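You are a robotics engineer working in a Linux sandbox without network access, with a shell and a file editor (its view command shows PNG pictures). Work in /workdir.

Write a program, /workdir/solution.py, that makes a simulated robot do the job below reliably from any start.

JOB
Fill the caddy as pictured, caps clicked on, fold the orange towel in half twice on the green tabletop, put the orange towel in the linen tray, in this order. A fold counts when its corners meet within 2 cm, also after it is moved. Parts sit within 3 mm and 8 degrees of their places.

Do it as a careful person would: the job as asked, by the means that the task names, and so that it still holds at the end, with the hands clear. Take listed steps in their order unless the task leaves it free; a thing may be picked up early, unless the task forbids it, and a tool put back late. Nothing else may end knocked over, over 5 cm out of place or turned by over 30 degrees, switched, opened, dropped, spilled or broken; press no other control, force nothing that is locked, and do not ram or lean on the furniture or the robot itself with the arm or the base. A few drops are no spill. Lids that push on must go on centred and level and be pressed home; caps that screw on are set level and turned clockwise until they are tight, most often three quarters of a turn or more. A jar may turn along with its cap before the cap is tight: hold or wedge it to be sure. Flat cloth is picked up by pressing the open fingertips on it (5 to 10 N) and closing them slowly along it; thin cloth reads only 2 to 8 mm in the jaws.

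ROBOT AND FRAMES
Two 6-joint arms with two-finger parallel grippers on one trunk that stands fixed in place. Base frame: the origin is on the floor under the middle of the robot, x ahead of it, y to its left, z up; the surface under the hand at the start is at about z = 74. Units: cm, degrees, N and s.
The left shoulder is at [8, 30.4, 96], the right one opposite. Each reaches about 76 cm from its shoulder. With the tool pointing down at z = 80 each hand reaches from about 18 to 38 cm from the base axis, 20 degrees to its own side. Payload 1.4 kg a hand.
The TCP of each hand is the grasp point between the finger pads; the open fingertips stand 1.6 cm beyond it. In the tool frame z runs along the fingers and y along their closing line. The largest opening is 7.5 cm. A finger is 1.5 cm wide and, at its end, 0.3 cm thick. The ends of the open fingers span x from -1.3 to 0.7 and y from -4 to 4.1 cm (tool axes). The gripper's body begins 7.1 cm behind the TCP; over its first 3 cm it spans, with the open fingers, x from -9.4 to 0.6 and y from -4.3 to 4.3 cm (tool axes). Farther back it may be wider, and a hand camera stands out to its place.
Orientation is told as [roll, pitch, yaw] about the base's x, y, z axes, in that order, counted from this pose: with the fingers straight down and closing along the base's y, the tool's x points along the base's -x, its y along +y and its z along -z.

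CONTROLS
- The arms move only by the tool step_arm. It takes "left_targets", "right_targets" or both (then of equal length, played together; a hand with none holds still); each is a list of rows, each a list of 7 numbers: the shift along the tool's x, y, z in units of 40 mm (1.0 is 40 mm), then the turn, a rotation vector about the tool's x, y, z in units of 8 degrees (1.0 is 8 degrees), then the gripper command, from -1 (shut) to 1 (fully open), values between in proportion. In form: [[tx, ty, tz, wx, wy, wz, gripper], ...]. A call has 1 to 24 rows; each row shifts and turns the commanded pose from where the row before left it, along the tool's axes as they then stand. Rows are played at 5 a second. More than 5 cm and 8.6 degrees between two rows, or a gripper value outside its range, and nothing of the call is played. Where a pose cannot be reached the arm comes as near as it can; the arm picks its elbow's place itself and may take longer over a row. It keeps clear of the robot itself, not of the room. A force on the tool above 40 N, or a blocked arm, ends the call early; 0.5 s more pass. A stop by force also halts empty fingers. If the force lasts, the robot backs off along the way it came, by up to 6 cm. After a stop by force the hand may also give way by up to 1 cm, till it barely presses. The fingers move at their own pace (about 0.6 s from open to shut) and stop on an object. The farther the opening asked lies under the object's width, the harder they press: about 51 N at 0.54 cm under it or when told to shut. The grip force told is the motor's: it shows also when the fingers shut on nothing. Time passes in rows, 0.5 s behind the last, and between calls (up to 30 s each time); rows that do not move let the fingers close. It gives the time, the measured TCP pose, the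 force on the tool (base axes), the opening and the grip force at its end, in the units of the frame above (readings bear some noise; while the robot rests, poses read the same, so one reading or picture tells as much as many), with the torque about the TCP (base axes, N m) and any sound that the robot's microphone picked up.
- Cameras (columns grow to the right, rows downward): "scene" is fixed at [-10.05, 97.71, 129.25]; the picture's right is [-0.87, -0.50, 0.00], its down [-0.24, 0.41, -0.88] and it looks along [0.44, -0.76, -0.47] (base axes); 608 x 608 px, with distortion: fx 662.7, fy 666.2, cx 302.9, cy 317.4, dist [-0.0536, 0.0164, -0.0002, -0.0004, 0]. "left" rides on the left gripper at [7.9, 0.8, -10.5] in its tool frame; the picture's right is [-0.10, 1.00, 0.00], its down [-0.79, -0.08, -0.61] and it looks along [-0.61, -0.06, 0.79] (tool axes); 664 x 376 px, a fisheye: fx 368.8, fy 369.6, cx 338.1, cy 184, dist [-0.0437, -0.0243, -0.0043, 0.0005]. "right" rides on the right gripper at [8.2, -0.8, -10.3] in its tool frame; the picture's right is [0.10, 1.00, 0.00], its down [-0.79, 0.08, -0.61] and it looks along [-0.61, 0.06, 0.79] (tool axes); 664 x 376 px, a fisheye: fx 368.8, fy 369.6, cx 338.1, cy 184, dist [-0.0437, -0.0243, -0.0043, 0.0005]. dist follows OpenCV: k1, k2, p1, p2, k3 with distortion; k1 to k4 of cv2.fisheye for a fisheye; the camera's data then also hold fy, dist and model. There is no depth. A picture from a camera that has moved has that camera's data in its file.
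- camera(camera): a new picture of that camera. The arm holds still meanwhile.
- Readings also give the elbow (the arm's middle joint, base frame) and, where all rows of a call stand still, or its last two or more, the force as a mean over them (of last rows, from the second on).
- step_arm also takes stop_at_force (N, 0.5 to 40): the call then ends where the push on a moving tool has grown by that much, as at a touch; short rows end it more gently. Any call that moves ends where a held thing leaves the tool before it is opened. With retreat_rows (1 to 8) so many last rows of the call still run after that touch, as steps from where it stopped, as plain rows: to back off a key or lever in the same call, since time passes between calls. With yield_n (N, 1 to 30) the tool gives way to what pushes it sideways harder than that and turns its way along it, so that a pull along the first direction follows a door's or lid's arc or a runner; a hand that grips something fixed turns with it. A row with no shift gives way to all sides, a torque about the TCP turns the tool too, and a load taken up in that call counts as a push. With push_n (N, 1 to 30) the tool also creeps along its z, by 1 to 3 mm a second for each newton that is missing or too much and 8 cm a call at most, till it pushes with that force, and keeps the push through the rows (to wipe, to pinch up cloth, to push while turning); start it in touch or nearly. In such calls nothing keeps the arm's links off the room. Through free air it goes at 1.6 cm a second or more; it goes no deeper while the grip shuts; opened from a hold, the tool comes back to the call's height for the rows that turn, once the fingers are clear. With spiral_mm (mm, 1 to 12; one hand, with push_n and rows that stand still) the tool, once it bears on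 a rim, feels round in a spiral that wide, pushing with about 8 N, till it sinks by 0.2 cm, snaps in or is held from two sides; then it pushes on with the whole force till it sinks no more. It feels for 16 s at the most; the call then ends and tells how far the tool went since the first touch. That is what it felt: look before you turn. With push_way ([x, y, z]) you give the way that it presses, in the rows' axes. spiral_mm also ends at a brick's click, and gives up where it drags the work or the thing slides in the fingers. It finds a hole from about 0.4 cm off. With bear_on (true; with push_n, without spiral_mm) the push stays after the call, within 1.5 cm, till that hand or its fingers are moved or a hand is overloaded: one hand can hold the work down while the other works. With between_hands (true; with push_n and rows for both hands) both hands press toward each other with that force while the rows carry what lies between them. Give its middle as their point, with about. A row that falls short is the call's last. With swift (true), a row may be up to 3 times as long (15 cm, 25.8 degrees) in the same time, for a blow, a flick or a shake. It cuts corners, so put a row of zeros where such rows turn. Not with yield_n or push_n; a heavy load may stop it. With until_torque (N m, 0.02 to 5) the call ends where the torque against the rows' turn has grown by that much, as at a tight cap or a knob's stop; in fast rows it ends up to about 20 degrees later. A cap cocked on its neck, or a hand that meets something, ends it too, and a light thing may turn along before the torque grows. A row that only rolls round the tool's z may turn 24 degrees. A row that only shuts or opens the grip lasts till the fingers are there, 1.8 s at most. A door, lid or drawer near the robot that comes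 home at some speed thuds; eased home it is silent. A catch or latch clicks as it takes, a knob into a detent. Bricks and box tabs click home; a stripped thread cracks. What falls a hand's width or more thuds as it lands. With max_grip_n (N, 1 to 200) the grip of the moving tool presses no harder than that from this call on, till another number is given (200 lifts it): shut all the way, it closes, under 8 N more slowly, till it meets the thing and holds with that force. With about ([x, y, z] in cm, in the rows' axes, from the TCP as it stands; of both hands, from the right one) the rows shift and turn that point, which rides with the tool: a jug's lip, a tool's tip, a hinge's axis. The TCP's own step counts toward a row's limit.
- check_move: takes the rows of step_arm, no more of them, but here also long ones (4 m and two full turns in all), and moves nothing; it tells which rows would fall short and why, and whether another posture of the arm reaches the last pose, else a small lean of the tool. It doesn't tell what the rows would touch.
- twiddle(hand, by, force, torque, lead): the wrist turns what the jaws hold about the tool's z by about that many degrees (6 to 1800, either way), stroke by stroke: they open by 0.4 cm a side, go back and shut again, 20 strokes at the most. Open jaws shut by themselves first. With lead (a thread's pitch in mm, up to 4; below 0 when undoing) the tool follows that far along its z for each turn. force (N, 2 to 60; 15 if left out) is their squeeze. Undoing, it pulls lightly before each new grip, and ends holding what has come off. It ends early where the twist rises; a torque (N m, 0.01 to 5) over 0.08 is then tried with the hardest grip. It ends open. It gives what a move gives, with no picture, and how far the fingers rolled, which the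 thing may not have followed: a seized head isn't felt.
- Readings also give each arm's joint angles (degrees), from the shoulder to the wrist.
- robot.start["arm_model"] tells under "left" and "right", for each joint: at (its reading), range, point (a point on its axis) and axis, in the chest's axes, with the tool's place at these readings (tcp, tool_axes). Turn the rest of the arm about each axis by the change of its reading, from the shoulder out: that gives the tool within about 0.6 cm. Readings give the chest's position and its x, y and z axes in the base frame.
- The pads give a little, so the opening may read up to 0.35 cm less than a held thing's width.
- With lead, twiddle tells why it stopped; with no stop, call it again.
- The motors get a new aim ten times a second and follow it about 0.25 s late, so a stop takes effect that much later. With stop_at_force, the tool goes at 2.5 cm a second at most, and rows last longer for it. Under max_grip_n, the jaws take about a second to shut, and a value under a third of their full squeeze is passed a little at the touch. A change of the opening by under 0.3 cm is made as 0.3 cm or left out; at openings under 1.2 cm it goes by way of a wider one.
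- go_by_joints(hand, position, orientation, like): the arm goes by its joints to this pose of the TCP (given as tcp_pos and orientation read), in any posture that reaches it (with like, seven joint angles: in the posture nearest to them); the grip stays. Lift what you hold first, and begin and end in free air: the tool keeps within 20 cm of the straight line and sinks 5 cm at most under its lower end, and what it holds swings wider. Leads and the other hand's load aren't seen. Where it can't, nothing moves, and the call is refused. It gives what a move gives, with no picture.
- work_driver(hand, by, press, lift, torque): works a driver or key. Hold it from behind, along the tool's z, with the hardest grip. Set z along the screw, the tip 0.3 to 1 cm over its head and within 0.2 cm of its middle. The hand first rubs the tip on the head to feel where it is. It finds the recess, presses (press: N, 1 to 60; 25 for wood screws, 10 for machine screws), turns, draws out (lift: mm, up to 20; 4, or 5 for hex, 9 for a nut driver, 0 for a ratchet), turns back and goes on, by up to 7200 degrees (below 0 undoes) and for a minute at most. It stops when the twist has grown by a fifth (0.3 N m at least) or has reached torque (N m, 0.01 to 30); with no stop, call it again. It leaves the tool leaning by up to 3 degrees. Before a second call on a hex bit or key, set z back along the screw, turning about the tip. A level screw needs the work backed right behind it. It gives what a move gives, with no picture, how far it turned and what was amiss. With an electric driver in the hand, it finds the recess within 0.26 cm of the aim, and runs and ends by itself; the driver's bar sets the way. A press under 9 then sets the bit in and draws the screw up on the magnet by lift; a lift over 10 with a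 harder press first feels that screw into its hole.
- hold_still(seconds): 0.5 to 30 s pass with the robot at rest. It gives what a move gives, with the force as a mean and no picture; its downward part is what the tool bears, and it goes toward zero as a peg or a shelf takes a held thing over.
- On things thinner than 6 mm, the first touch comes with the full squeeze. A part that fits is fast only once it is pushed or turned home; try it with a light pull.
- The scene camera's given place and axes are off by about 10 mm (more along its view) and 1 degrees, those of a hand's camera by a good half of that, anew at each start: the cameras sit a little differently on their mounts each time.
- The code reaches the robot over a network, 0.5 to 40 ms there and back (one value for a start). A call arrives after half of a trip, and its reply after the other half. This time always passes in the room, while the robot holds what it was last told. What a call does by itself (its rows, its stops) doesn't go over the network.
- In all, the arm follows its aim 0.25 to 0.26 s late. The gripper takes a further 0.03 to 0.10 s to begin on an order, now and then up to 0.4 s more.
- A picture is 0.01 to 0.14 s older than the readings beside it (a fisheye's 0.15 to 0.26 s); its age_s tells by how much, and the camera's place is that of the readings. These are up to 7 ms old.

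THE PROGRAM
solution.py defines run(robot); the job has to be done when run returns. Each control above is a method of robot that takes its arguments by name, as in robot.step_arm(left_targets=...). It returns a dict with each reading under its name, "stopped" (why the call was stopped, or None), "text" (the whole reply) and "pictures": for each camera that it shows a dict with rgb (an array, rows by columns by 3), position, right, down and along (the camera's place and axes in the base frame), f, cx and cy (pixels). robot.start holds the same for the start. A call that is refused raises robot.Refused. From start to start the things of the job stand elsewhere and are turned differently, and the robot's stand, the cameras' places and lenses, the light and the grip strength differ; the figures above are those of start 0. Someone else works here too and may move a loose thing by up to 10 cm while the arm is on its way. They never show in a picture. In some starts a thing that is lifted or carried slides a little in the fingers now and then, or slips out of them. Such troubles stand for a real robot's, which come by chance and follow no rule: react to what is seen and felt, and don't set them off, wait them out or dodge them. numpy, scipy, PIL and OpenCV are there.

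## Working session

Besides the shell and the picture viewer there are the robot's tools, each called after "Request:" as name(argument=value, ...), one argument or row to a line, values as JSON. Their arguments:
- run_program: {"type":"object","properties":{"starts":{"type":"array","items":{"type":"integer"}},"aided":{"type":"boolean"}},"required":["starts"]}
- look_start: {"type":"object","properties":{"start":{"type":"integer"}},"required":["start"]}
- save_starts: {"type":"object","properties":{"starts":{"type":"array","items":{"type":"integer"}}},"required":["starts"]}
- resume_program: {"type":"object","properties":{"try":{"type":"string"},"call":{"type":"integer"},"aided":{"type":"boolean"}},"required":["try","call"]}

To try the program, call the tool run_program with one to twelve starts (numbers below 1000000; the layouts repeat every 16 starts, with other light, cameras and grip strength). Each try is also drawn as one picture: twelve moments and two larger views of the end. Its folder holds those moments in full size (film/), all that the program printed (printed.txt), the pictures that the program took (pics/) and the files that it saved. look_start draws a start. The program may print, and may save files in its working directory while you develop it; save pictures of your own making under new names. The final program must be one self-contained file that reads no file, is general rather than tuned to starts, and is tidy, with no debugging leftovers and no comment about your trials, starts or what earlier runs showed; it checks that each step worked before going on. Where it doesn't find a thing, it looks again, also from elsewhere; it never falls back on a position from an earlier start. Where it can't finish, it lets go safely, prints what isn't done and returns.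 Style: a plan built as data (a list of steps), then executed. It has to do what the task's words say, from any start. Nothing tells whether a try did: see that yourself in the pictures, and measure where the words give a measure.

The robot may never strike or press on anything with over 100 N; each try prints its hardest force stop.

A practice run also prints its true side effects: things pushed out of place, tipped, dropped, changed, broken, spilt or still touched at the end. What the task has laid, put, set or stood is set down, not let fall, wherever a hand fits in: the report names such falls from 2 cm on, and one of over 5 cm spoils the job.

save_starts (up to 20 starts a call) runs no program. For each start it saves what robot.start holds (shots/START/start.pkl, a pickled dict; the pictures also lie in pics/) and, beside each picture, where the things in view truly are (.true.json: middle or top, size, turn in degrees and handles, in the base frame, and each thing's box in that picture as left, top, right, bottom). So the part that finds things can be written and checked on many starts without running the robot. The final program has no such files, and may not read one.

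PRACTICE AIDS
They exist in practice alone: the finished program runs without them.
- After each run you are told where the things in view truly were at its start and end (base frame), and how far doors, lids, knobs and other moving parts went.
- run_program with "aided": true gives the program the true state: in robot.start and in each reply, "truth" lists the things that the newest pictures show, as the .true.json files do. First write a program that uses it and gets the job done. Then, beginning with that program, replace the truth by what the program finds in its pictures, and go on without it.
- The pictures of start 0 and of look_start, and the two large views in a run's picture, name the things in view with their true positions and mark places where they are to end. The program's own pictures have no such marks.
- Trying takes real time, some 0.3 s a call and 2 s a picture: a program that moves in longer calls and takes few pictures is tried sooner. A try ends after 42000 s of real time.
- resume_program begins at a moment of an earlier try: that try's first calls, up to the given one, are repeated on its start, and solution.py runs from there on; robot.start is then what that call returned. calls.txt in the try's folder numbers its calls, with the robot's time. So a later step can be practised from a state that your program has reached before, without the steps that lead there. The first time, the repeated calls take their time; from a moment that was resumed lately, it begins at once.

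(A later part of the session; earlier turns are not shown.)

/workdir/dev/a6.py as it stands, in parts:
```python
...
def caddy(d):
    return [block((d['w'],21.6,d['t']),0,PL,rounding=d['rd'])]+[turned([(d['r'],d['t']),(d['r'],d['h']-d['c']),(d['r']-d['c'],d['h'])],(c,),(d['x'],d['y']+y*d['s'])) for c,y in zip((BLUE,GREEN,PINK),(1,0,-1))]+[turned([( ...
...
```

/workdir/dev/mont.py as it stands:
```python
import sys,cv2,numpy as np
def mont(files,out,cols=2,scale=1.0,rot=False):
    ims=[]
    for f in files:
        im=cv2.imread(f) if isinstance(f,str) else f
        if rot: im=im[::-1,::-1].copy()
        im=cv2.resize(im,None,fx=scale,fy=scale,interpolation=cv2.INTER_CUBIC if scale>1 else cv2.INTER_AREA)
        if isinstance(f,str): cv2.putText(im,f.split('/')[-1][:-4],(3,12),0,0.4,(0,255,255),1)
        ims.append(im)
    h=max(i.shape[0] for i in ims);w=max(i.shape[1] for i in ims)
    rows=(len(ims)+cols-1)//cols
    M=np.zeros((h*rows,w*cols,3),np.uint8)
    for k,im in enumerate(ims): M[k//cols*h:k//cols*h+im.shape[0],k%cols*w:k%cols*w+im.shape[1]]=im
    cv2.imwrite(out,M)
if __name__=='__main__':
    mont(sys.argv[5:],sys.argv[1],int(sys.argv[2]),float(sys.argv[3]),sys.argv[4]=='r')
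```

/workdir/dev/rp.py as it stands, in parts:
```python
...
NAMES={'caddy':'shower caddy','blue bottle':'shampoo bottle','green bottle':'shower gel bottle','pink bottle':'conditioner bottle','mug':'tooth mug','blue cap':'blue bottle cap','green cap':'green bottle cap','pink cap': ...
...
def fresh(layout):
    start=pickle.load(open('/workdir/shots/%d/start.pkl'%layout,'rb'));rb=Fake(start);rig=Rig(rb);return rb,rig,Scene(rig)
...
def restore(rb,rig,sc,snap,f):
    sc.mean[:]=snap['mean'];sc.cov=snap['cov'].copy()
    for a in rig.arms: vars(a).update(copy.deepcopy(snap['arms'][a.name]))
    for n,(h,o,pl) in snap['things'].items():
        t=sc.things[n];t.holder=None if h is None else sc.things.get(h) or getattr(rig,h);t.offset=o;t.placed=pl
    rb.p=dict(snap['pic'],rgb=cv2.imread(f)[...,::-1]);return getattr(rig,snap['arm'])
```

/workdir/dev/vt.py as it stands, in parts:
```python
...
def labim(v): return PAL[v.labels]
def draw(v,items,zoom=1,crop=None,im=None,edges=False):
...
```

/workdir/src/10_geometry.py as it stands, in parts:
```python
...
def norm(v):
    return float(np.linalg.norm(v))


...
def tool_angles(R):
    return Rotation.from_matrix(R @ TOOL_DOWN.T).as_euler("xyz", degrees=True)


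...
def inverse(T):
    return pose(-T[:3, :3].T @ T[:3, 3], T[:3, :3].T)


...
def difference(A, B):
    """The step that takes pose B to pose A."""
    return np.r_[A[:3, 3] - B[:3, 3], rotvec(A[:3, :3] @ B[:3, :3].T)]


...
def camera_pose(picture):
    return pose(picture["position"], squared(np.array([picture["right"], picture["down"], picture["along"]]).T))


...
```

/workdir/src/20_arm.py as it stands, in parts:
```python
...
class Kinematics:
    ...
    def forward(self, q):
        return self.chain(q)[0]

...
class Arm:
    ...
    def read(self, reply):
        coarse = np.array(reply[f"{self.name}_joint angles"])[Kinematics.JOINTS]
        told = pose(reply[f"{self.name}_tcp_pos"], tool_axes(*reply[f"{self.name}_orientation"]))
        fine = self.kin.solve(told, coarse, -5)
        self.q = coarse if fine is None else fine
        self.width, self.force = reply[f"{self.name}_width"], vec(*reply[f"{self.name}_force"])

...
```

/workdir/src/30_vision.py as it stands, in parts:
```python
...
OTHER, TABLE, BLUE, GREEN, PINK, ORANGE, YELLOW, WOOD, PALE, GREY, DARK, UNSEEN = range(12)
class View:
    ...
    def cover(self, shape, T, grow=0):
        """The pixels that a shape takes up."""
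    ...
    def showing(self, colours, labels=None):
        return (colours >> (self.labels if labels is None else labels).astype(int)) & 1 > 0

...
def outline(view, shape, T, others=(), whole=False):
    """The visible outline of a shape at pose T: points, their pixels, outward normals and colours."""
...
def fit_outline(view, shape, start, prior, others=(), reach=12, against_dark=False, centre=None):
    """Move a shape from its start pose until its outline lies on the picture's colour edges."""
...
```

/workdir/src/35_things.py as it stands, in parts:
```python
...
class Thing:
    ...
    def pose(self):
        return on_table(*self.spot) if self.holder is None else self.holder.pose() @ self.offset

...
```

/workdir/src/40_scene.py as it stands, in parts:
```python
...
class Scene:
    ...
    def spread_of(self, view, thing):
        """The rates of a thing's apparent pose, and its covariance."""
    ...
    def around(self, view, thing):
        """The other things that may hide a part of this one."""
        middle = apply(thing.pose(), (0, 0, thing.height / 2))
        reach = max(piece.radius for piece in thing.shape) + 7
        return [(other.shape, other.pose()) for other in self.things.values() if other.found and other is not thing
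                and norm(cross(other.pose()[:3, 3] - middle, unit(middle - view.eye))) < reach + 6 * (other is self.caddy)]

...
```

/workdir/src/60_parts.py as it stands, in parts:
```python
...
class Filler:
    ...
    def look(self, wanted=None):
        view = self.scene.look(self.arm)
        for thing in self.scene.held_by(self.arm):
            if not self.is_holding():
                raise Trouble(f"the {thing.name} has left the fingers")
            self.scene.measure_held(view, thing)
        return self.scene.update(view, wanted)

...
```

Request:
run_program(
  starts=[32,25],
  aided=true,
)

```text
start 32: the program ran to its end; ended at 498 s after 348 calls; force stops 0; side effects: none; picture: runs/015_start32/film.png
truly, at the start (base frame, cm): shampoo bottle middle [19.2, 56.8, 79.1], turned -134.0 degrees; shower gel bottle middle [36.9, 20.3, 79.1], turned 151.0 degrees; conditioner bottle middle [21.8, 31.2, 79.1], turned 36.0 degrees; tooth mug middle [19.0, 41.0, 77.5], turned -3.0 degrees; guest soap middle [34.1, 50.4, 75.1], turned -88.0 degrees; small nail brush middle [27.1, 49.6, 75.2], turned 32.0 degrees; shower coin middle [28.3, 24.3, 75.8], turned -100.0 degrees; blue bottle cap middle [29.1, 12.2, 75.0], turned 49.0 degrees; green bottle cap middle [44.3, 18.5, 75.0], turned 83.0 degrees; pink bottle cap middle [27.5, 37.0, 75.0], turned 96.0 degrees; orange towel middle [40.3, -12.3, 76.0], its own corners [[39.9, -6.4, 74.2], [48.2, -20.5, 74.3], [40.5, -25.2, 75.0], [33.3, 2.5, 74.3]], 26% lying open; green tabletop top [47.0, -1.0, 74.0], turned 90.0 degrees; kit basket top [37.0, -36.2, 74.4], turned -98.0 degrees; linen tray middle [37.0, -36.2, 76.2], turned -98.0 degrees; token holder middle [28.5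, 24.2, 74.7], turned -100.0 degrees; shower caddy middle [45.0, 36.5, 75.7], turned -90.0 degrees
truly, at the end (base frame, cm): shampoo bottle middle [48.3, 43.8, 79.9], turned -163.0 degrees; shower gel bottle middle [48.3, 37.5, 79.9], turned 171.0 degrees; conditioner bottle middle [48.4, 31.4, 79.9], turned -14.0 degrees; tooth mug middle [19.0, 41.0, 77.5], turned -3.0 degrees; guest soap middle [41.8, 38.3, 75.9], turned -90.0 degrees; small nail brush middle [27.0, 49.3, 75.2], turned 30.0 degrees; shower coin middle [48.2, 26.8, 76.1], turned -88.0 degrees; blue bottle cap middle [48.3, 43.8, 84.9], turned 119.0 degrees; green bottle cap middle [48.3, 37.5, 84.9], turned 106.0 degrees; pink bottle cap middle [48.4, 31.4, 84.9], turned 26.0 degrees; orange towel middle [40.3, -12.3, 76.0], its own corners [[39.9, -6.4, 74.2], [48.2, -20.5, 74.3], [40.5, -25.2, 75.0], [33.3, 2.5, 74.3]], 26% lying open; green tabletop top [47.0, -1.0, 74.0], turned 90.0 degrees; kit basket top [37.0, -36.2, 74.4], turned -98.0 degrees; shower caddy middle [45.0, 36.5, 75.7], turned -90.0 degrees; token holder middle [28.5, 24.5, 74.7], turned -100.0 degrees; leaflet middle [67.0, 27.1, 87.3], turned -92.0 degrees
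51 -0.15  1.78] [-0.02  0.18  0.62] seen [0.06 0.14 0.74] 1.2 [-8.5 -0.5 10.4]
  [63] over True
  [64] peck (0, -0.12) [ 0.24 -0.38  1.67] [-0.09  0.11  0.5 ] seen [-0.    0.13  0.57] 0.9 [-5.7  0.1 10. ]
  [65] over True
  [66] peck (0.25, 0) [ 0.52 -0.27  1.85] [-0.03  0.16  0.45] seen [0.05 0.12 0.64] 0.5 [-8.3 -1.8 12. ]
  [67] over True
  [68] peck (-0.25, 0) [ 0.05 -0.29  1.78] [-0.16  0.15  0.16] seen [-0.07  0.14  0.23] 1.2 [-7.  -0.4  9.3]
  [69] check [-0.14  0.15 -0.04] 1.2 [ 1.    0.02 -0.01] False
  [69] TRUE rel [-3.3  1.8  0.2] 0 caddy [45.  36.5 75.7]
  [69] brush
brush: it does not show where it was
  [73] took 6.35 [3.59 0.25] [ -0.04 -19.61 -58.99] [  0. -20.  -1.] [-0.    0.13 -0.16]
  [75] bring True
  [76] over True
  [77] peck (0, 0) [ 0.21 -0.44  1.33] [0.44 0.16 0.69] seen [0.55 0.21 0.79] 1.7 [-10.   -1.1  10.1]
  [78] over True
  [79] peck (0, 0.12) [ 0.49 -0.3   1.83] [0.57 0.38 0.71] seen [0.68 0.39 0.8 ] 2.1 [-7.4  0.4  9.9]
  [80] over True
  [81] peck (0, -0.12) [ 0.26 -0.5   1.35] [0.66 0.28 0.83] seen [0.75 0.39 0.88] 2.2 [-9.3  1.  10.8]
  [82] over True
  [83] peck (0.25, 0) [ 0.59 -0.42  1.76] [0.88 0.19 0.93] seen [0.94 0.29 0.94] 1.8 [-10.1   0.5  12.3]
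  [84] over True
  [85] peck (-0.25, 0) [-0.08 -0.52  1.36] [0.72 0.24 0.7 ] seen [0.87 0.31 0.85] 3.2 [-9.9  0.3 11.6]
  [86] over True
  [87] peck (0, 0.25) [ 0.1  -0.09  1.17] [1.09 0.41 0.89] seen [1.13 0.49 0.89] 2.7 [-7.6  0.8 14. ]
  [88] over True
  [89] peck (0, -0.25) [ 0.09 -0.62  1.21] [0.24 0.19 0.81] seen [0.35 0.27 0.92] 1.2 [-14.3   0.3  15. ]
brush: it does not go in
brush: it does not show where it was
brush: it does not show where it was
brush: it does not show where it was
brush: it does not show where it was
brush: it does not show where it was
TROUBLE the brush would not go into its place
  [95] mug
mug: it does not show where it was
mug: it does not show where it was
mug: it does not show where it was
mug: it does not show where it was
mug: it does not show where it was
mug: it does not show where it was
mug: it does not show where it was
TROUBLE the mug would not go into its place
  [109] coin
  [112] took 0.19 [1.48 1.35] [  0.57   0.07 -10.29] [  3. -45.  -1.] [-0.12 -0.16 -0.05]
  [114] bring True
  [115] over True
  [116] peck (0, 0) [ 0.01 -0.05  1.51] [ 0.33 -0.05  0.08] seen [ 0.3  -0.06  0.06] 45.8 [ 0.4 -0.7  3.2]
  [117] check [-0.05  0.05 -0.02] 3.6 [ 1.   -0.07 -0.  ] False
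  [117] TRUE rel [ 3.2 -9.7  0.4] 64 caddy [45.  36.5 75.7]

start 25: the program ran to its end; ended at 391 s after 292 calls; force stops 0; side effects: none; picture: runs/015_start25/film.png
truly, at the start (base frame, cm): shampoo bottle middle [40.2, 43.4, 79.1], turned 6.0 degrees; shower gel bottle middle [48.3, 29.9, 79.1], turned -89.0 degrees; conditioner bottle middle [35.6, 6.2, 79.1], turned -2.0 degrees; tooth mug middle [32.8, 23.6, 77.5], turned -169.0 degrees; guest soap middle [33.2, 34.1, 75.1], turned 139.0 degrees; small nail brush middle [60.2, 13.9, 75.2], turned -20.0 degrees; shower coin middle [41.5, 9.9, 75.8], turned -120.0 degrees; blue bottle cap middle [33.8, 46.8, 75.0], turned -160.0 degrees; green bottle cap middle [60.0, 48.8, 75.0], turned 14.0 degrees; pink bottle cap middle [41.3, 49.5, 75.0], turned -52.0 degrees; orange towel middle [52.8, -15.2, 76.1], its own corners [[53.4, -9.5, 74.2], [59.2, -24.7, 74.3], [51.0, -27.8, 75.4], [49.1, -2.6, 74.3]], 25% lying open; green tabletop top [62.0, -6.0, 74.0], turned 90.0 degrees; kit basket top [53.7, -43.5, 74.4], turned -77.0 degrees; token holder middle [41.6, 9.8, 74.7], turned -120.0 degrees; shower caddy middle [60.0, 31.5, 75.7], turned -90.0 degrees
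truly, at the end (base frame, cm): shampoo bottle middle [63.1, 38.8, 79.9], turned -14.0 degrees; shower gel bottle middle [63.1, 32.5, 79.9], turned -89.0 degrees; conditioner bottle middle [63.2, 26.3, 79.9], turned 18.0 degrees; tooth mug middle [32.8, 23.6, 77.5], turned -169.0 degrees; guest soap middle [33.2, 34.1, 75.1], turned 139.0 degrees; small nail brush middle [60.2, 13.9, 75.2], turned -20.0 degrees; shower coin middle [41.5, 9.9, 75.8], turned -120.0 degrees; blue bottle cap middle [63.1, 38.8, 84.9], turned 180.0 degrees; green bottle cap middle [60.0, 48.8, 75.0], turned 14.0 degrees; pink bottle cap middle [41.3, 49.5, 75.0], turned -52.0 degrees; orange towel middle [52.8, -15.2, 76.1], its own corners [[53.4, -9.5, 74.2], [59.2, -24.7, 74.3], [51.0, -27.8, 75.4], [49.1, -2.6, 74.3]], 25% lying open; green tabletop top [62.0, -6.0, 74.0], turned 90.0 degrees; kit basket top [53.7, -43.5, 74.4], turned -77.0 degrees; shower caddy middle [59.8, 31.5, 75.7], turned -89.0 degrees; linen tray middle [53.7, -43.5, 76.2], turned -77.0 degrees
.08  0.36] 2.2 [ 1.   -0.01  0.04] False
  [36] TRUE rel [ 3.4 -5.2  4.2] 0 caddy [59.8 31.5 75.7]
  [36] blue cap
  [39] took 2.62 [2.4  2.57] [  0.25 -35.11  20.98] [ -0.   -35.    -0.07] [ 0.09 -0.07  0.04]
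  [41] bring False
  [42] over False
  [43] peck (0, 0) [-0.5   0.03  1.92] [0.25 0.13 0.21] seen [0.25 0.13 0.21] 0.6 [2.1 1.1 4.9]
  [43] press 8 [-0.05  0.1  -0.02] [ 1.2  0.8 11.1] 
  [43] REPLY t 193.2 {'heard': 'snap'}
  [43] press 14 [-0.44 -0.02 -0.37] [ 6.   1.3 13.2] snap
  [46] check failed
  [46] TRUE rel [0. 0. 5.] 0 caddy [59.8 31.5 75.7]
  [46] green cap
green cap: it does not show where it was
green cap: it does not show where it was
green cap: it does not show where it was
green cap: it does not show where it was
green cap: it does not show where it was
green cap: it does not show where it was
green cap: it does not show where it was
TROUBLE the green cap would not go into its place
  [53] pink cap
pink cap: it does not show where it was
pink cap: it does not show where it was
pink cap: it does not show where it was
pink cap: it does not show where it was
pink cap: it does not show where it was
pink cap: it does not show where it was
pink cap: it does not show where it was
TROUBLE the pink cap would not go into its place
  [60] soap
soap: it does not show where it was
soap: it does not show where it was
soap: it does not show where it was
soap: it does not show where it was
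soap: it does not show where it was
soap: it does not show where it was
soap: it does not show where it was
TROUBLE the soap would not go into its place
  [67] brush
brush: it does not show where it was
brush: it does not show where it was
brush: it does not show where it was
brush: it does not show where it was
brush: it does not show where it was
brush: it does not show where it was
brush: it does not show where it was
TROUBLE the brush would not go into its place
  [76] mug
mug: it does not show where it was
mug: it does not show where it was
mug: it does not show where it was
mug: it does not show where it was
mug: it does not show where it was
mug: it does not show where it was
mug: it does not show where it was
TROUBLE the mug would not go into its place
  [83] coin
coin: it does not show where it was
coin: it does not show where it was
coin: it does not show where it was
coin: it does not show where it was
coin: it does not show where it was
coin: it does not show where it was
coin: it does not show where it was
TROUBLE the coin would not go into its place
```

```bash
cd /workdir; head -48 runs/015_start32/printed.txt | cut -c1-170; echo; head -32 runs/015_start25/printed.txt | cut -c1-170; python3 dev/mont.py v/a.png 3 0.7 n runs/015_start25/o0{33,36,37,39,41,44,47,60}.jpg runs/015_start32/o0{70,90,96,97}.jpg
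```

```text
  [5] blue bottle
  [8] took 3.62 [3.59 3.18] [ 0.53 -9.36 39.75] [ -0.   -10.    10.17] [-0.13 -0.03 -0.14]
  [10] bring True
  [11] over True
  [12] peck (0, 0) [0.38 0.07 3.27] [-0.07  0.11  0.86] seen [-0.03  0.06  0.93] 0.3 [-1.3 -0.4  0.1]
  [12] down [-0.06  0.06  0.08]
  [13] check [-0.25  0.03  0.07] 0.7 [ 1.   -0.   -0.01] False
  [13] TRUE rel [3.2 7.2 4.2] 0 caddy [45.  36.5 75.7]
  [13] green bottle
  [16] took 3.62 [4.01 1.48] [-0.   -9.66 -8.44] [  0. -10.  10.] [-0.15 -0.02 -0.01]
  [18] bring True
  [19] over True
  [20] peck (0, 0) [ 0.52 -0.12  3.41] [ 0.07 -0.03  0.87] seen [ 0.24 -0.02  0.92] 1.7 [-3.5  0.2  1.4]
  [20] down [0.26 0.02 0.05]
  [21] check [-0.1   0.02  0.08] 0.4 [1.   0.01 0.01] False
  [21] TRUE rel [3.3 1.  4.2] 0 caddy [45.  36.5 75.7]
  [21] pink bottle
  [24] took 3.65 [0.03 1.32] [ 0.89  4.61 51.02] [-0.    5.   -0.04] [ 0.07 -0.17 -0.12]
  [26] bring True
  [27] over True
  [28] peck (0, 0) [ 0.4  -0.01  3.29] [-0.14  0.08  0.9 ] seen [-0.24  0.03  0.98] 0.3 [-1.5  0.1  0.1]
  [28] down [-0.13  0.05  0.1 ]
  [29] check [-0.08  0.03  0.16] 0.8 [ 1.   -0.    0.01] False
  [29] TRUE rel [ 3.3 -5.2  4.2] 0 caddy [45.  36.5 75.7]
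  [29] blue cap
  [32] took 2.59 [2.54 2.56] [ -0.86  -9.88 -58.92] [  0. -10.  10.] [ 0.01 -0.08 -0.07]
  [34] bring False
  [35] over False
  [36] peck (0, 0) [-0.45 -0.02  1.68] [0.18 0.06 0.05] seen [ 0.17 -0.09  0.06] 0.5 [-1.3  1.5  4.3]
  [36] press 8 [ 0.02 -0.12 -0.14] [-4.3 -0.5  7.1] 
  [36] press 14 [-0.03 -0.09 -0.28] [ 3.2  1.  12.1] 
  [36] REPLY t 149.5 {'heard': 'snap'}
  [36] press 20 [-0.14 -0.11 -0.5 ] [-2.5  0.1 17.4] snap
  [37] check [ 0.12 -0.05 -0.01] 0.1 [ 1.   -0.01  0.  ] True
  [37] TRUE rel [0. 0. 5.] 0 caddy [45.  36.5 75.7]
  [37] green cap
  [40] took 2.62 [5.19 2.56] [ 0.   -9.99 -9.26] [ -0.   -10.    10.01] [-0.   -0.02 -0.19]
  [42] bring False
  [43] over False
  [44] peck (0, 0) [-0.29 -0.06  1.88] [ 0.09  0.06 -0.01] seen [ 0.12 -0.03 -0.02] 0.3 [-4.9 -0.3  1.9]
  [44] press 8 [ 0.04 -0.04 -0.19] [4.  2.  6.4] 
  [44] press 14 [-0.33 -0.08 -0.3 ] [2.1 1.  9.3] 
  [44] REPLY t 183.7 {'heard': 'snap'}
  [44] press 20 [-0.29 -0.07 -0.56] [-0.9  1.6 12.8] snap
  [45] check [ 0.02 -0.12 -0.04] 0.4 [ 1.   -0.    0.01] True
  [45] TRUE rel [0. 0. 5.] 0 caddy [45.  36.5 75.7]
  [45] pink cap
  [48] took 2.59 [2.73 2.63] [  0.2  -10.1   69.14] [ -0.   -10.    -0.03] [ 0.02 -0.13 -0.26]

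  [2] blue bottle
  [5] took 3.64 [4.14 3.05] [  0.12 -30.69  11.33] [ -0.   -30.     0.04] [ 0.08 -0.04 -0.25]
blue bottle: the left hand cannot reach [65.3 37.6 89.9]
  [10] took 3.64 [4.14 3.05] [ -0.06 -30.09  28.59] [ -0.   -30.     0.07] [-0.12 -0.06 -0.1 ]
blue bottle: the left hand cannot reach [65.1 37.7 87.6]
  [15] took 3.64 [4.3  3.02] [  0.23 -40.52  18.56] [  0.   -40.    -0.05] [-0.01  0.07 -0.03]
  [17] bring False
  [18] over False
  [19] peck (0, 0) [ 0.26 -0.15  3.22] [-0.1   0.06  1.15] seen [ 0.14 -0.05  0.91] 0.8 [0.7 1.2 0.9]
  [19] down [ 0.13  0.01 -0.01]
  [20] check [-0.19 -0.02  0.21] 2.4 [1.   0.01 0.04] False
  [20] TRUE rel [3.2 7.2 4.2] 0 caddy [59.8 31.5 75.7]
  [20] green bottle
  [23] took 3.64 [4.14 1.45] [  0.44 -30.44   0.35] [ -0.  -30.    0.2] [-0.01 -0.03 -0.35]
  [25] bring False
  [26] over False
  [27] peck (0, 0) [0.22 0.11 3.24] [0.11 0.17 0.73] seen [ 0.25 -0.02  0.8 ] 1.3 [2.5 0.9 0.1]
  [27] down [ 0.14  0.02 -0.29]
  [28] check [-0.38  0.03  0.12] 0.3 [ 1.    0.   -0.01] False
  [28] TRUE rel [3.3 1.  4.2] 0 caddy [59.8 31.5 75.7]
  [28] pink bottle
  [31] took 3.64 [4.14 1.47] [ -1.48 -30.98 -18.51] [ -0.   -30.     0.29] [0.48 0.21 0.22]
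  [33] bring False
  [34] over False
  [35] peck (0, 0) [0.34 0.13 3.22] [-0.86  0.19  0.19] seen [-0.31  0.26  0.39] 1.2 [-10.4   0.8  -0.5]
  [35] down [-0.65  0.34  0.36]
  [36] check [-0.22 -0.08  0.36] 2.2 [ 1.   -0.01  0.04] False
  [36] TRUE rel [ 3.4 -5.2  4.2] 0 caddy [59.8 31.5 75.7]
  [36] blue cap
  [39] took 2.62 [2.4  2.57] [  0.25 -35.11  20.98] [ -0.   -35.    -0.07] [ 0.09 -0.07  0.04]
  [41] bring False
  [42] over False[ WARN:0@0.031] global loadsave.cpp:275 findDecoder imread_('runs/015_start32/o090.jpg'): can't open/read file: check file path/integrity
Traceback (most recent call last):
  File "/workdir/dev/mont.py", line 16, in <module>
    mont(sys.argv[5:],sys.argv[1],int(sys.argv[2]),float(sys.argv[3]),sys.argv[4]=='r')
    ~~~~^^^^^^^^^^^^^^^^^^^^^^^^^^^^^^^^^^^^^^^^^^^^^^^^^^^^^^^^^^^^^^^^^^^^^^^^^^^^^^^
  File "/workdir/dev/mont.py", line 7, in mont
    im=cv2.resize(im,None,fx=scale,fy=scale,interpolation=cv2.INTER_CUBIC if scale>1 else cv2.INTER_AREA)
cv2.error: OpenCV(4.12.0) /io/opencv/modules/imgproc/src/resize.cpp:4208: error: (-215:Assertion failed) !ssize.empty() in function 'resize'
```

View /workdir/v/a.png

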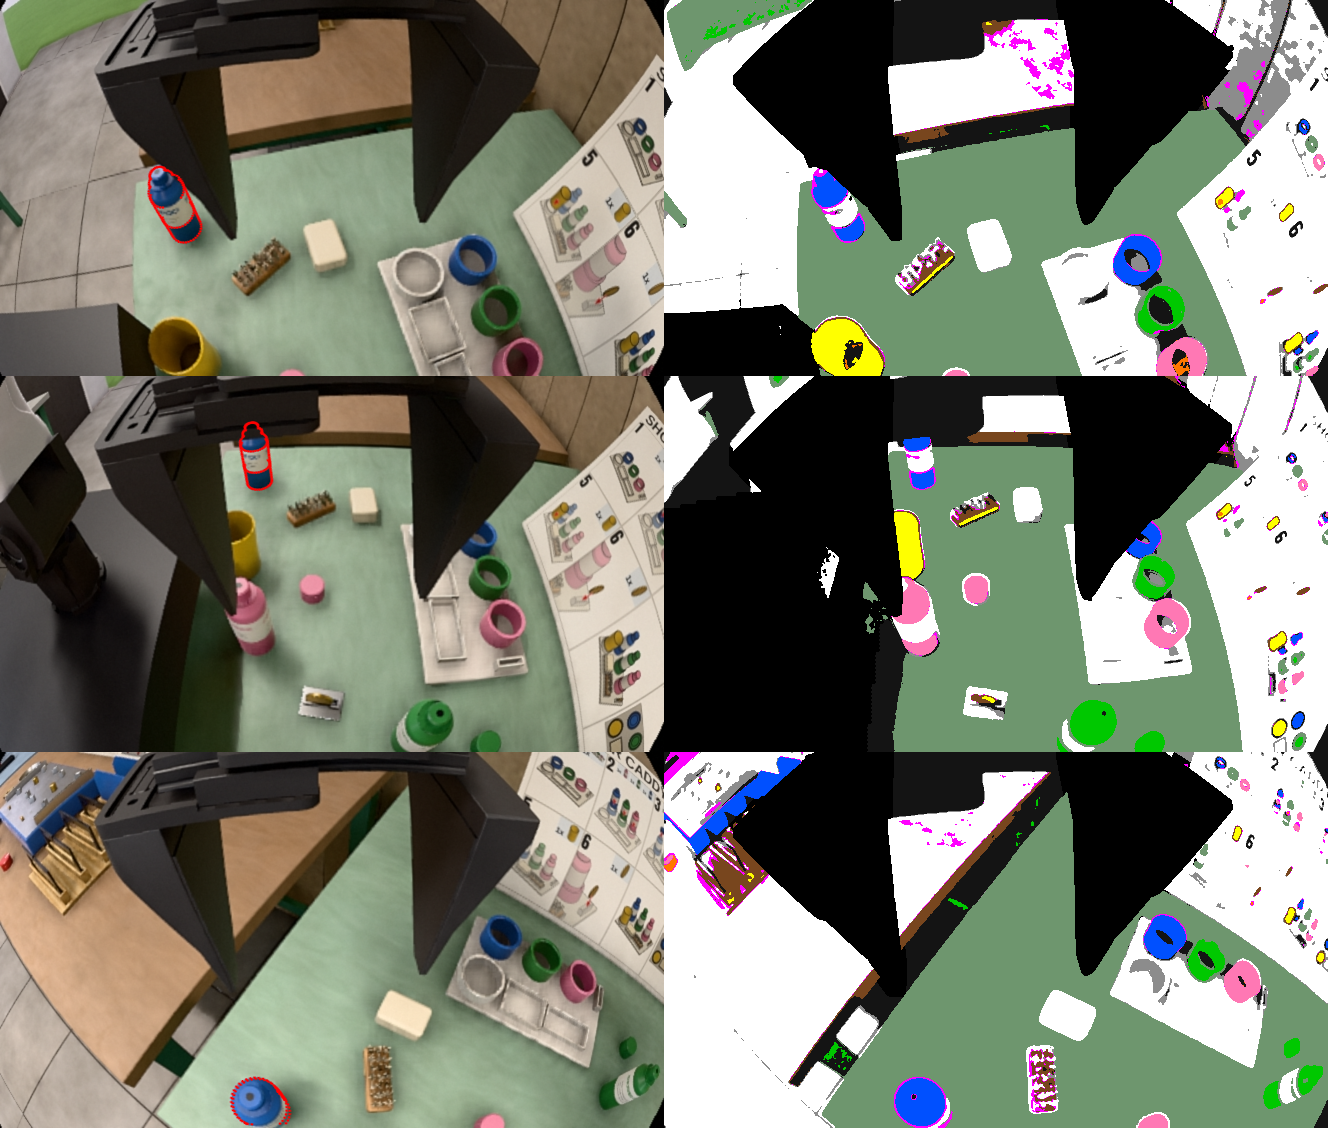

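```bash
cd /workdir && sed -i 's/^    ims=\[\]$/    ims=[];files=[f for f in files if not isinstance(f,str) or __import__("os").path.exists(f)]/' dev/mont.py && python3 dev/mont.py v/a.png 3 0.7 n runs/015_start25/o0{17,33,41,44,47,60}.jpg runs/015_start32/o0{35,70,77,91,96,97}.jpg
```

```text
(no output)
```

View /workdir/v/a.png

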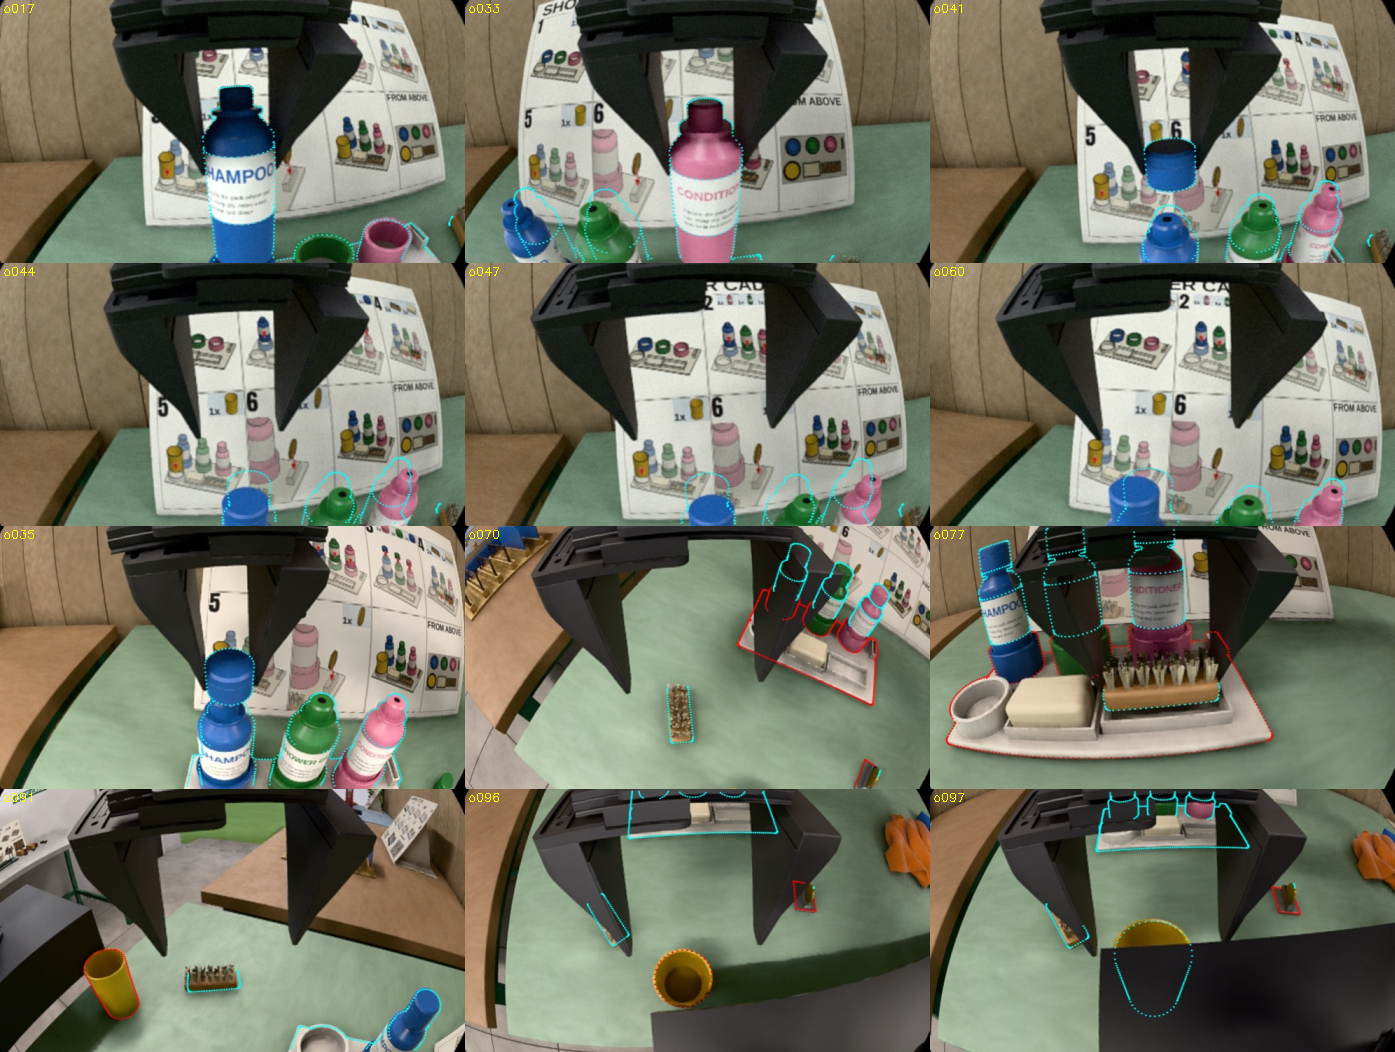

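```bash
cd /workdir && awk '$2>190 && $2<235' runs/015_start25/calls.txt | tr '\n' ';'; cat > dev/c3.py <<'E'
exec(open('/workdir/dev/rp.py').read())
def load(run,lay):
    S=pickle.load(open('runs/%s/snaps.pkl'%run,'rb'));rb,rig,sc=fresh(lay)
    return S,rig,sc,lambda i: restore(rb,rig,sc,S[i],'runs/%s/r%03d.png'%(run,i))
if __name__=='__main__':
  S,rig,sc,go=load('015_start25',9)
  for i in range(41,50):
    a=go(i);print(i,a.q,a.aim,a.pose()[:3,3],a.kin.forward(a.aim)[:3,3],a.adrift)
  print(a.kin.limits)
  for i in range(28,35):
    a=go(i);print(i,a.errors,sc.caddy.spot)
  S,rig,sc,go=load('015_start32',0)
  for i in list(range(57,69))+list(range(74,82)):
    a=go(i);n='soap' if i<70 else 'brush';t=sc.things[n];tr={x['name']:x for x in S[i]['truth']}
    C=inverse(sc.caddy.pose());x=tr.get(NAMES[n]);c=tr.get(NAMES['caddy'])
    print(i,'est',(C@t.pose())[:3,3],Rotation.from_matrix((C@t.pose())[:3,:3]).as_euler('xyz',True),'tool',tool_angles((C@a.pose())[:3,:3]),'true',x and c and (np.array(x['centre'])-c['centre'],x['yaw'],x.get('tilt'),c['yaw']))
E
python3 dev/c3.py
```

```text
125 190.6 s step_arm;126 191.9 s step_arm;127 193.2 s step_arm;128 194.3 s step_arm;129 195.7 s step_arm;130 196.8 s step_arm;131 197.6 s step_arm;132 197.6 s camera;133 199.6 s step_arm;134 199.6 s camera;135 200.8 s step_arm;136 200.8 s camera;137 203.1 s step_arm;138 203.1 s camera;139 204.3 s step_arm;140 206.5 s step_arm;141 206.5 s camera;142 207.7 s step_arm;143 209.8 s step_arm;144 209.8 s camera;145 211.0 s step_arm;146 213.1 s step_arm;147 213.1 s camera;148 214.3 s step_arm;149 216.4 s step_arm;150 216.4 s camera;151 217.6 s step_arm;152 220.0 s step_arm;153 220.0 s camera;154 221.1 s step_arm;155 223.3 s step_arm;156 223.3 s camera;157 224.5 s step_arm;158 226.5 s step_arm;159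 226.6 s camera;160 227.7 s step_arm;161 229.8 s step_arm;162 230.5 s step_arm;163 230.5 s camera;164 231.7 s step_arm;165 233.7 s step_arm;166 234.6 s step_arm;167 234.7 s camera;41 [-8.26 55.27 46.59 47.72 87.37 -6.68] [-8.01 56.54 44.41 49.01 87.94 -6.51] [64.12 37.72 89.8 ] [62.9  37.91 88.8 ] False
42 [-9.28 45.73 71.98 22.65 85.87 -6.29] [-9.41 44.21 72.74 22.07 85.7  -5.97] [64.08 38.   88.04] [62.75 38.61 88.16] False
43 [-8.3  56.77 52.42 39.32 87.82 -6.82] [-8.03 57.9  53.04 38.72 88.18 -7.04] [64.92 37.98 86.15] [63.18 38.08 83.92] False
44 [-8.61 68.67 16.15 67.22 87.78 -6.8 ] [-7.34 51.41 48.23 58.1  88.51 -7.58] [64.69 38.26 91.04] [58.39 36.9  90.38] False
45 [-8.5 68.4 16.4 66.9 87.7 -6.8] [-15.34  49.47  51.52  58.39  70.17 -41.7 ] [64.83 37.87 91.22] [57.52 41.15 90.72] False
46 [-8.37 68.97 15.58 67.3  87.82 -6.67] [  1.06  54.73  41.64  63.4  112.96  41.83] [64.8  38.03 91.06] [59.78 32.79 90.96] False
47 [-8.4 68.9 15.6 67.4 87.8 -7. ] [-23.04   7.06 119.85  20.85  83.79 -10.91] [64.8 37.8 91.1] [40.96 43.82 89.66] False
48 [-8.5 68.6 15.6 67.6 87.7 -7. ] [ -6.92   9.63 116.46  23.21 104.79  19.15] [64.69 38.14 91.37] [43.7  37.45 89.81] False
49 [-8.5 68.6 15.6 67.6 87.7 -7. ] [-36.23  16.9  105.93  33.16  66.57 -40.6 ] [64.73 37.87 91.37] [40.72 50.51 89.92] False
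[[-148.  173.]
 [ -88.  118.]
 [   2.  175.]
 [ -88.   88.]
 [   2.  178.]
 [-118.  118.]]
28 [-0.7   0.51 -0.37 -0.21  0.13 -0.24  0.3  -1.26 -0.37 -3.62 -1.32  0.28  0.11 -0.04  0.55  0.09  0.08 -0.07 -0.57 -0.12 -0.14] [62.05 30.65 -1.02]
29 [-0.7   0.51 -0.37 -0.21  0.14 -0.22  0.31 -1.33 -0.3  -3.74 -1.3   0.29  0.11 -0.04  0.61  0.12  0.1  -0.07 -0.8  -0.02 -0.24] [62.02 30.65 -0.99]
30 [-0.7   0.51 -0.37 -0.26  0.14 -0.25  0.26 -1.32 -0.27 -3.76 -1.32  0.34  0.11 -0.03  0.63  0.03  0.02  0.1   0.4  -0.01  0.14] [62.03 30.7  -0.84]
31 [-0.7   0.51 -0.37 -0.26  0.13 -0.24  0.27 -1.36 -0.23 -3.77 -1.32  0.34  0.11 -0.03  0.63 -0.03  0.09  0.14  0.15  0.08  0.01] [62.01 30.69 -0.8 ]
32 [-0.7   0.51 -0.37 -0.26  0.13 -0.24  0.26 -1.43 -0.13 -3.79 -1.31  0.39  0.11 -0.04  0.64 -0.04  0.05  0.13  0.11  0.02  0.02] [62.  30.7 -0.7]
33 [-0.7   0.51 -0.37 -0.26  0.12 -0.24  0.26 -1.47 -0.07 -3.81 -1.3   0.39  0.11 -0.04  0.64 -0.07  0.03  0.08 -0.03  0.11 -0.06] [61.99 30.7  -0.65]
34 [-0.7   0.51 -0.37 -0.26  0.12 -0.24  0.26 -1.47 -0.07 -3.81 -1.3   0.39  0.11 -0.04  0.64 -0.    0.    0.01 -0.    0.01 -0.  ] [61.99 30.7  -0.65]
57 est [-11.03  13.87   2.97] [0.09 0.13 1.78] tool [ -0.21 -19.54   2.25] true (array([-11.1,  14. ,   2.4]), -88.0, 0, -90.0)
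58 est [-3.3   1.41  4.7 ] [-0.31  0.47 -0.3 ] tool [ -0.81 -20.71   0.74] true (array([-3.2,  1.5,  4.2]), -90.0, 1, -90.0)
59 est [-3.    1.1   2.89] [-5.54 -6.4  -0.17] tool [ -6.83 -28.02   3.25] true (array([-3.1,  1.2,  2.2]), -90.0, 10, -90.0)
60 est [-3.25  1.78  1.38] [-0.13 -0.88  0.37] tool [ -0.4  -22.91   1.08] true (array([-3.2,  1.8,  0.9]), -89.0, 3, -90.0)
61 est [-3.07  1.22  2.84] [-4.86 -7.26  0.35] tool [ -5.89 -29.38   3.23] true (array([-3.2,  1.3,  2. ]), -90.0, 11, -90.0)
62 est [-3.21  1.81  1.43] [ 0.05 -1.07  0.01] tool [ -0.21 -23.35   0.71] true (array([-3.2,  1.8,  0.8]), -89.0, 3, -90.0)
63 est [-2.86  1.15  3.17] [-4.91 -8.    0.18] tool [ -5.34 -30.41   2.62] true (array([-3. ,  1.3,  2.3]), -90.0, 11, -90.0)
64 est [-3.28  1.74  1.31] [ 0.5  -0.61  0.15] tool [  0.64 -22.95   0.47] true (array([-3.2,  1.8,  0.8]), -89.0, 3, -90.0)
65 est [-2.46  1.36  3.25] [-4.61 -8.44  0.61] tool [ -5.29 -30.65   3.2 ] true (array([-2.6,  1.4,  2.5]), -90.0, 11, -90.0)
66 est [-3.22  1.79  1.27] [-0.08 -0.17  0.13] tool [  0.2  -23.31   0.68] true (array([-3.2,  1.8,  0.8]), -89.0, 2, -90.0)
67 est [-2.9   1.18  3.2 ] [-4.99 -8.1   0.28] tool [ -5.23 -31.65   2.96] true (array([-3.1,  1.3,  2.3]), -90.0, 11, -90.0)
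68 est [-3.34  1.78  0.98] [ 0.15 -0.98 -0.21] tool [  0.84 -24.78   0.07] true (array([-3.3,  1.8,  0.5]), -90.0, 3, -90.0)
74 est [-17.97  13.05   3.03] [ -0.07   0.01 -58.01] tool [ -0.12 -19.6  -57.91] true (array([-17.8,  13.2,   2.6]), 32.0, 0, -90.0)
75 est [-3.19 -4.91  4.36] [ 0.08 -0.03 -0.2 ] tool [  0.   -20.85   0.21] true (array([-3.3, -4.8,  4.1]), 90.0, 1, -90.0)
76 est [-2.82 -5.41  3.27] [-3.87 -9.64  0.21] tool [ -3.82 -30.96   2.11] true (array([-3.1, -5.3,  2.9]), 90.0, 12, -90.0)
77 est [-2.75 -4.9   1.51] [ 0.22 -1.4   1.15] tool [  0.49 -22.21   1.51] true (array([-2.8, -4.8,  1.3]), 92.0, 2, -90.0)
78 est [-2.89 -5.32  3.02] [-3.71 -9.9   0.82] tool [ -4.07 -30.64   2.83] true (array([-3.2, -5.3,  2.5]), 91.0, 11, -90.0)
79 est [-2.62 -4.68  1.53] [ 0.53 -1.76  1.21] tool [  0.61 -22.52   1.48] true (array([-2.6, -4.7,  1.3]), 92.0, 1, -90.0)
80 est [-2.75 -5.51  3.13] [-3.47 -9.88  0.09] tool [ -4.   -30.55   2.03] true (array([-3.1, -5.4,  2.6]), 90.0, 9, -90.0)
81 est [-2.52 -4.78  1.65] [ 0.49 -1.84  1.28] tool [  0.6  -22.51   1.29] true (array([-2.5, -4.7,  1.3]), 92.0, 1, -90.0)
```

```bash
cd /workdir && cat > dev/c4.py <<'E'
exec(open('/workdir/dev/c3.py').read().split("if __name__")[0])
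for run,lay in(('015_start25',9),('015_start32',0)):
  S,rig,sc,go=load(run,lay);out=[]
  for i in range(min(len(S),100)):
    a=go(i);d=difference(camera_pose(S[i]['pic']),a.kin.forward(a.q)@a.mount)
    if norm(d[:3])>0.05 or norm(d[3:])>0.003: out.append((i,d[:3].round(2).tolist(),np.degrees(d[3:]).round(1).tolist()))
  print(run,out)
S,rig,sc,go=load('015_start25',9)
for i in (24,25,26,27,31,32,33,34,35):
    a=go(i);print(i,a.q,a.aim-a.q,a.pose()[:3,3])
S,rig,sc,go=load('015_start32',0)
ims=[]
for i in (70,71,72,91,92,93):
    a=go(i);v=sc.look(a);t=sc.things['brush'];H,spread=sc.spread_of(v,t);prior=np.linalg.inv(spread);ot=sc.around(v,t)
    fit=fit_outline(v,t.shape,t.pose(),prior,ot,reach=10);inner=v.cover(t.shape,fit.pose,-2)&(v.labels!=UNSEEN);st=difference(fit.pose,t.pose())
    print(i,fit.matched,fit.share,len(outline(v,t.shape,fit.pose,ot,whole=True)[0]),v.showing(t.colours)[inner].mean(),st@prior@st)
    ims+=[draw(v,[(t.shape,fit.pose)],3,(110,110),edges=True),draw(v,[(t.shape,fit.pose)],3,(110,110),im=labim(v))]
mont(ims,'v/a.png',4,1)
E
python3 dev/c4.py
```

```text
015_start25 [(9, [0.02, -0.02, -0.05], [0.1, -0.0, 0.1]), (15, [0.03, 0.0, 0.05], [0.0, 0.0, 0.0]), (22, [0.05, 0.01, -0.0], [0.0, 0.0, 0.0]), (31, [0.04, -0.03, 0.02], [0.0, -0.0, 0.1]), (45, [0.01, 0.05, 0.03], [0.1, -0.1, 0.1]), (54, [0.02, 0.05, -0.04], [0.0, 0.1, 0.1]), (64, [0.04, 0.01, 0.06], [0.0, -0.0, 0.0]), (65, [0.01, 0.01, 0.06], [0.0, -0.0, 0.0]), (70, [-0.04, -0.04, -0.05], [-0.1, 0.3, 0.0]), (75, [-0.02, 0.04, 0.03], [0.0, 0.0, 0.1]), (76, [0.0, -0.0, 0.05], [0.1, -0.0, 0.0])]
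015_start32 [(5, [0.02, -0.01, 0.01], [-0.0, 0.2, 0.0]), (12, [-0.02, -0.04, 0.03], [0.1, 0.1, 0.0]), (23, [0.04, -0.03, 0.02], [-0.0, 0.2, 0.0]), (28, [-0.04, -0.03, -0.0], [0.0, 0.0, 0.1]), (48, [0.02, -0.01, -0.01], [-0.1, 0.2, 0.0]), (49, [0.02, -0.05, 0.01], [0.0, 0.1, 0.1]), (58, [0.0, -0.05, -0.01], [0.1, 0.0, 0.1]), (62, [-0.0, -0.05, -0.03], [0.0, 0.0, 0.1]), (81, [0.03, -0.04, -0.02], [0.0, 0.1, 0.1]), (91, [0.0, 0.01, 0.02], [-0.1, 0.1, 0.0]), (93, [-0.05, 0.0, -0.01], [-0.0, -0.1, -0.0]), (94, [0.03, 0.0, 0.01], [-0.1, 0.1, 0.1]), (95, [0.02, -0.01, -0.0], [-0.1, 0.1, 0.1]), (98, [0.01, -0.04, 0.05], [-0.0, 0.0, -0.0])]
24 [  1.48  26.85 108.2   18.91  92.85   1.34] [ 0.07 -0.95 -0.92  0.1   0.16  0.1 ] [49.66 29.08 83.77]
25 [-1.82 58.64 45.07 49.37 91.04 -0.9 ] [-0.4   0.7  -0.88 -0.02 -0.41 -0.38] [64.24 31.44 87.22]
26 [-2.25 47.35 73.63 23.5  90.78 -1.01] [-0.27 -1.93  0.72 -1.53 -0.52 -0.27] [63.49 31.79 85.41]
27 [-1.76 58.16 56.23 37.19 91.45 -0.84] [ 0.25  0.74 -1.04  1.23  0.29 -0.05] [64.39 31.74 82.96]
31 [ 40.1   22.48 122.43  10.53 101.47  17.79] [-0.47  0.54 -0.3   0.34  0.31 -0.05] [36.58  5.96 81.05]
32 [ 39.83  17.84 119.81  17.2  100.85  18.34] [-0.19 -1.08 -1.05  0.55 -0.34  0.06] [36.62  5.9  84.3 ]
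33 [ 4.03 67.22 25.03 62.57 92.55  3.92] [-0.09  4.93 -9.95  4.75 -0.33 -0.26] [64.56 25.61 88.15]
34 [ 4.18 50.69 65.16 31.03 92.5   3.68] [-0.24 -1.47 -0.2  -0.51 -0.31 -0.27] [63.76 25.43 85.69]
35 [ 3.84 66.29 38.56 51.75 92.43  3.99] [-0.08  0.18 -0.28 -1.06 -0.36  0.19] [64.27 25.69 82.93]
70 25 0.4032258064516129 66 0.9784321858150146 1.1380296818206275
71 36 0.7346938775510204 49 0.931974921630094 0.5284706145630682
72 39 0.975 40 0.914963612800319 2.9964870069065834
91 10 0.5263157894736842 53 0.9090548054011119 1.7350360009137706
92 36 0.5538461538461539 68 0.977446637132501 2.726376203128697
93 33 0.6875 48 0.9341259640102828 4.424299331120458
```

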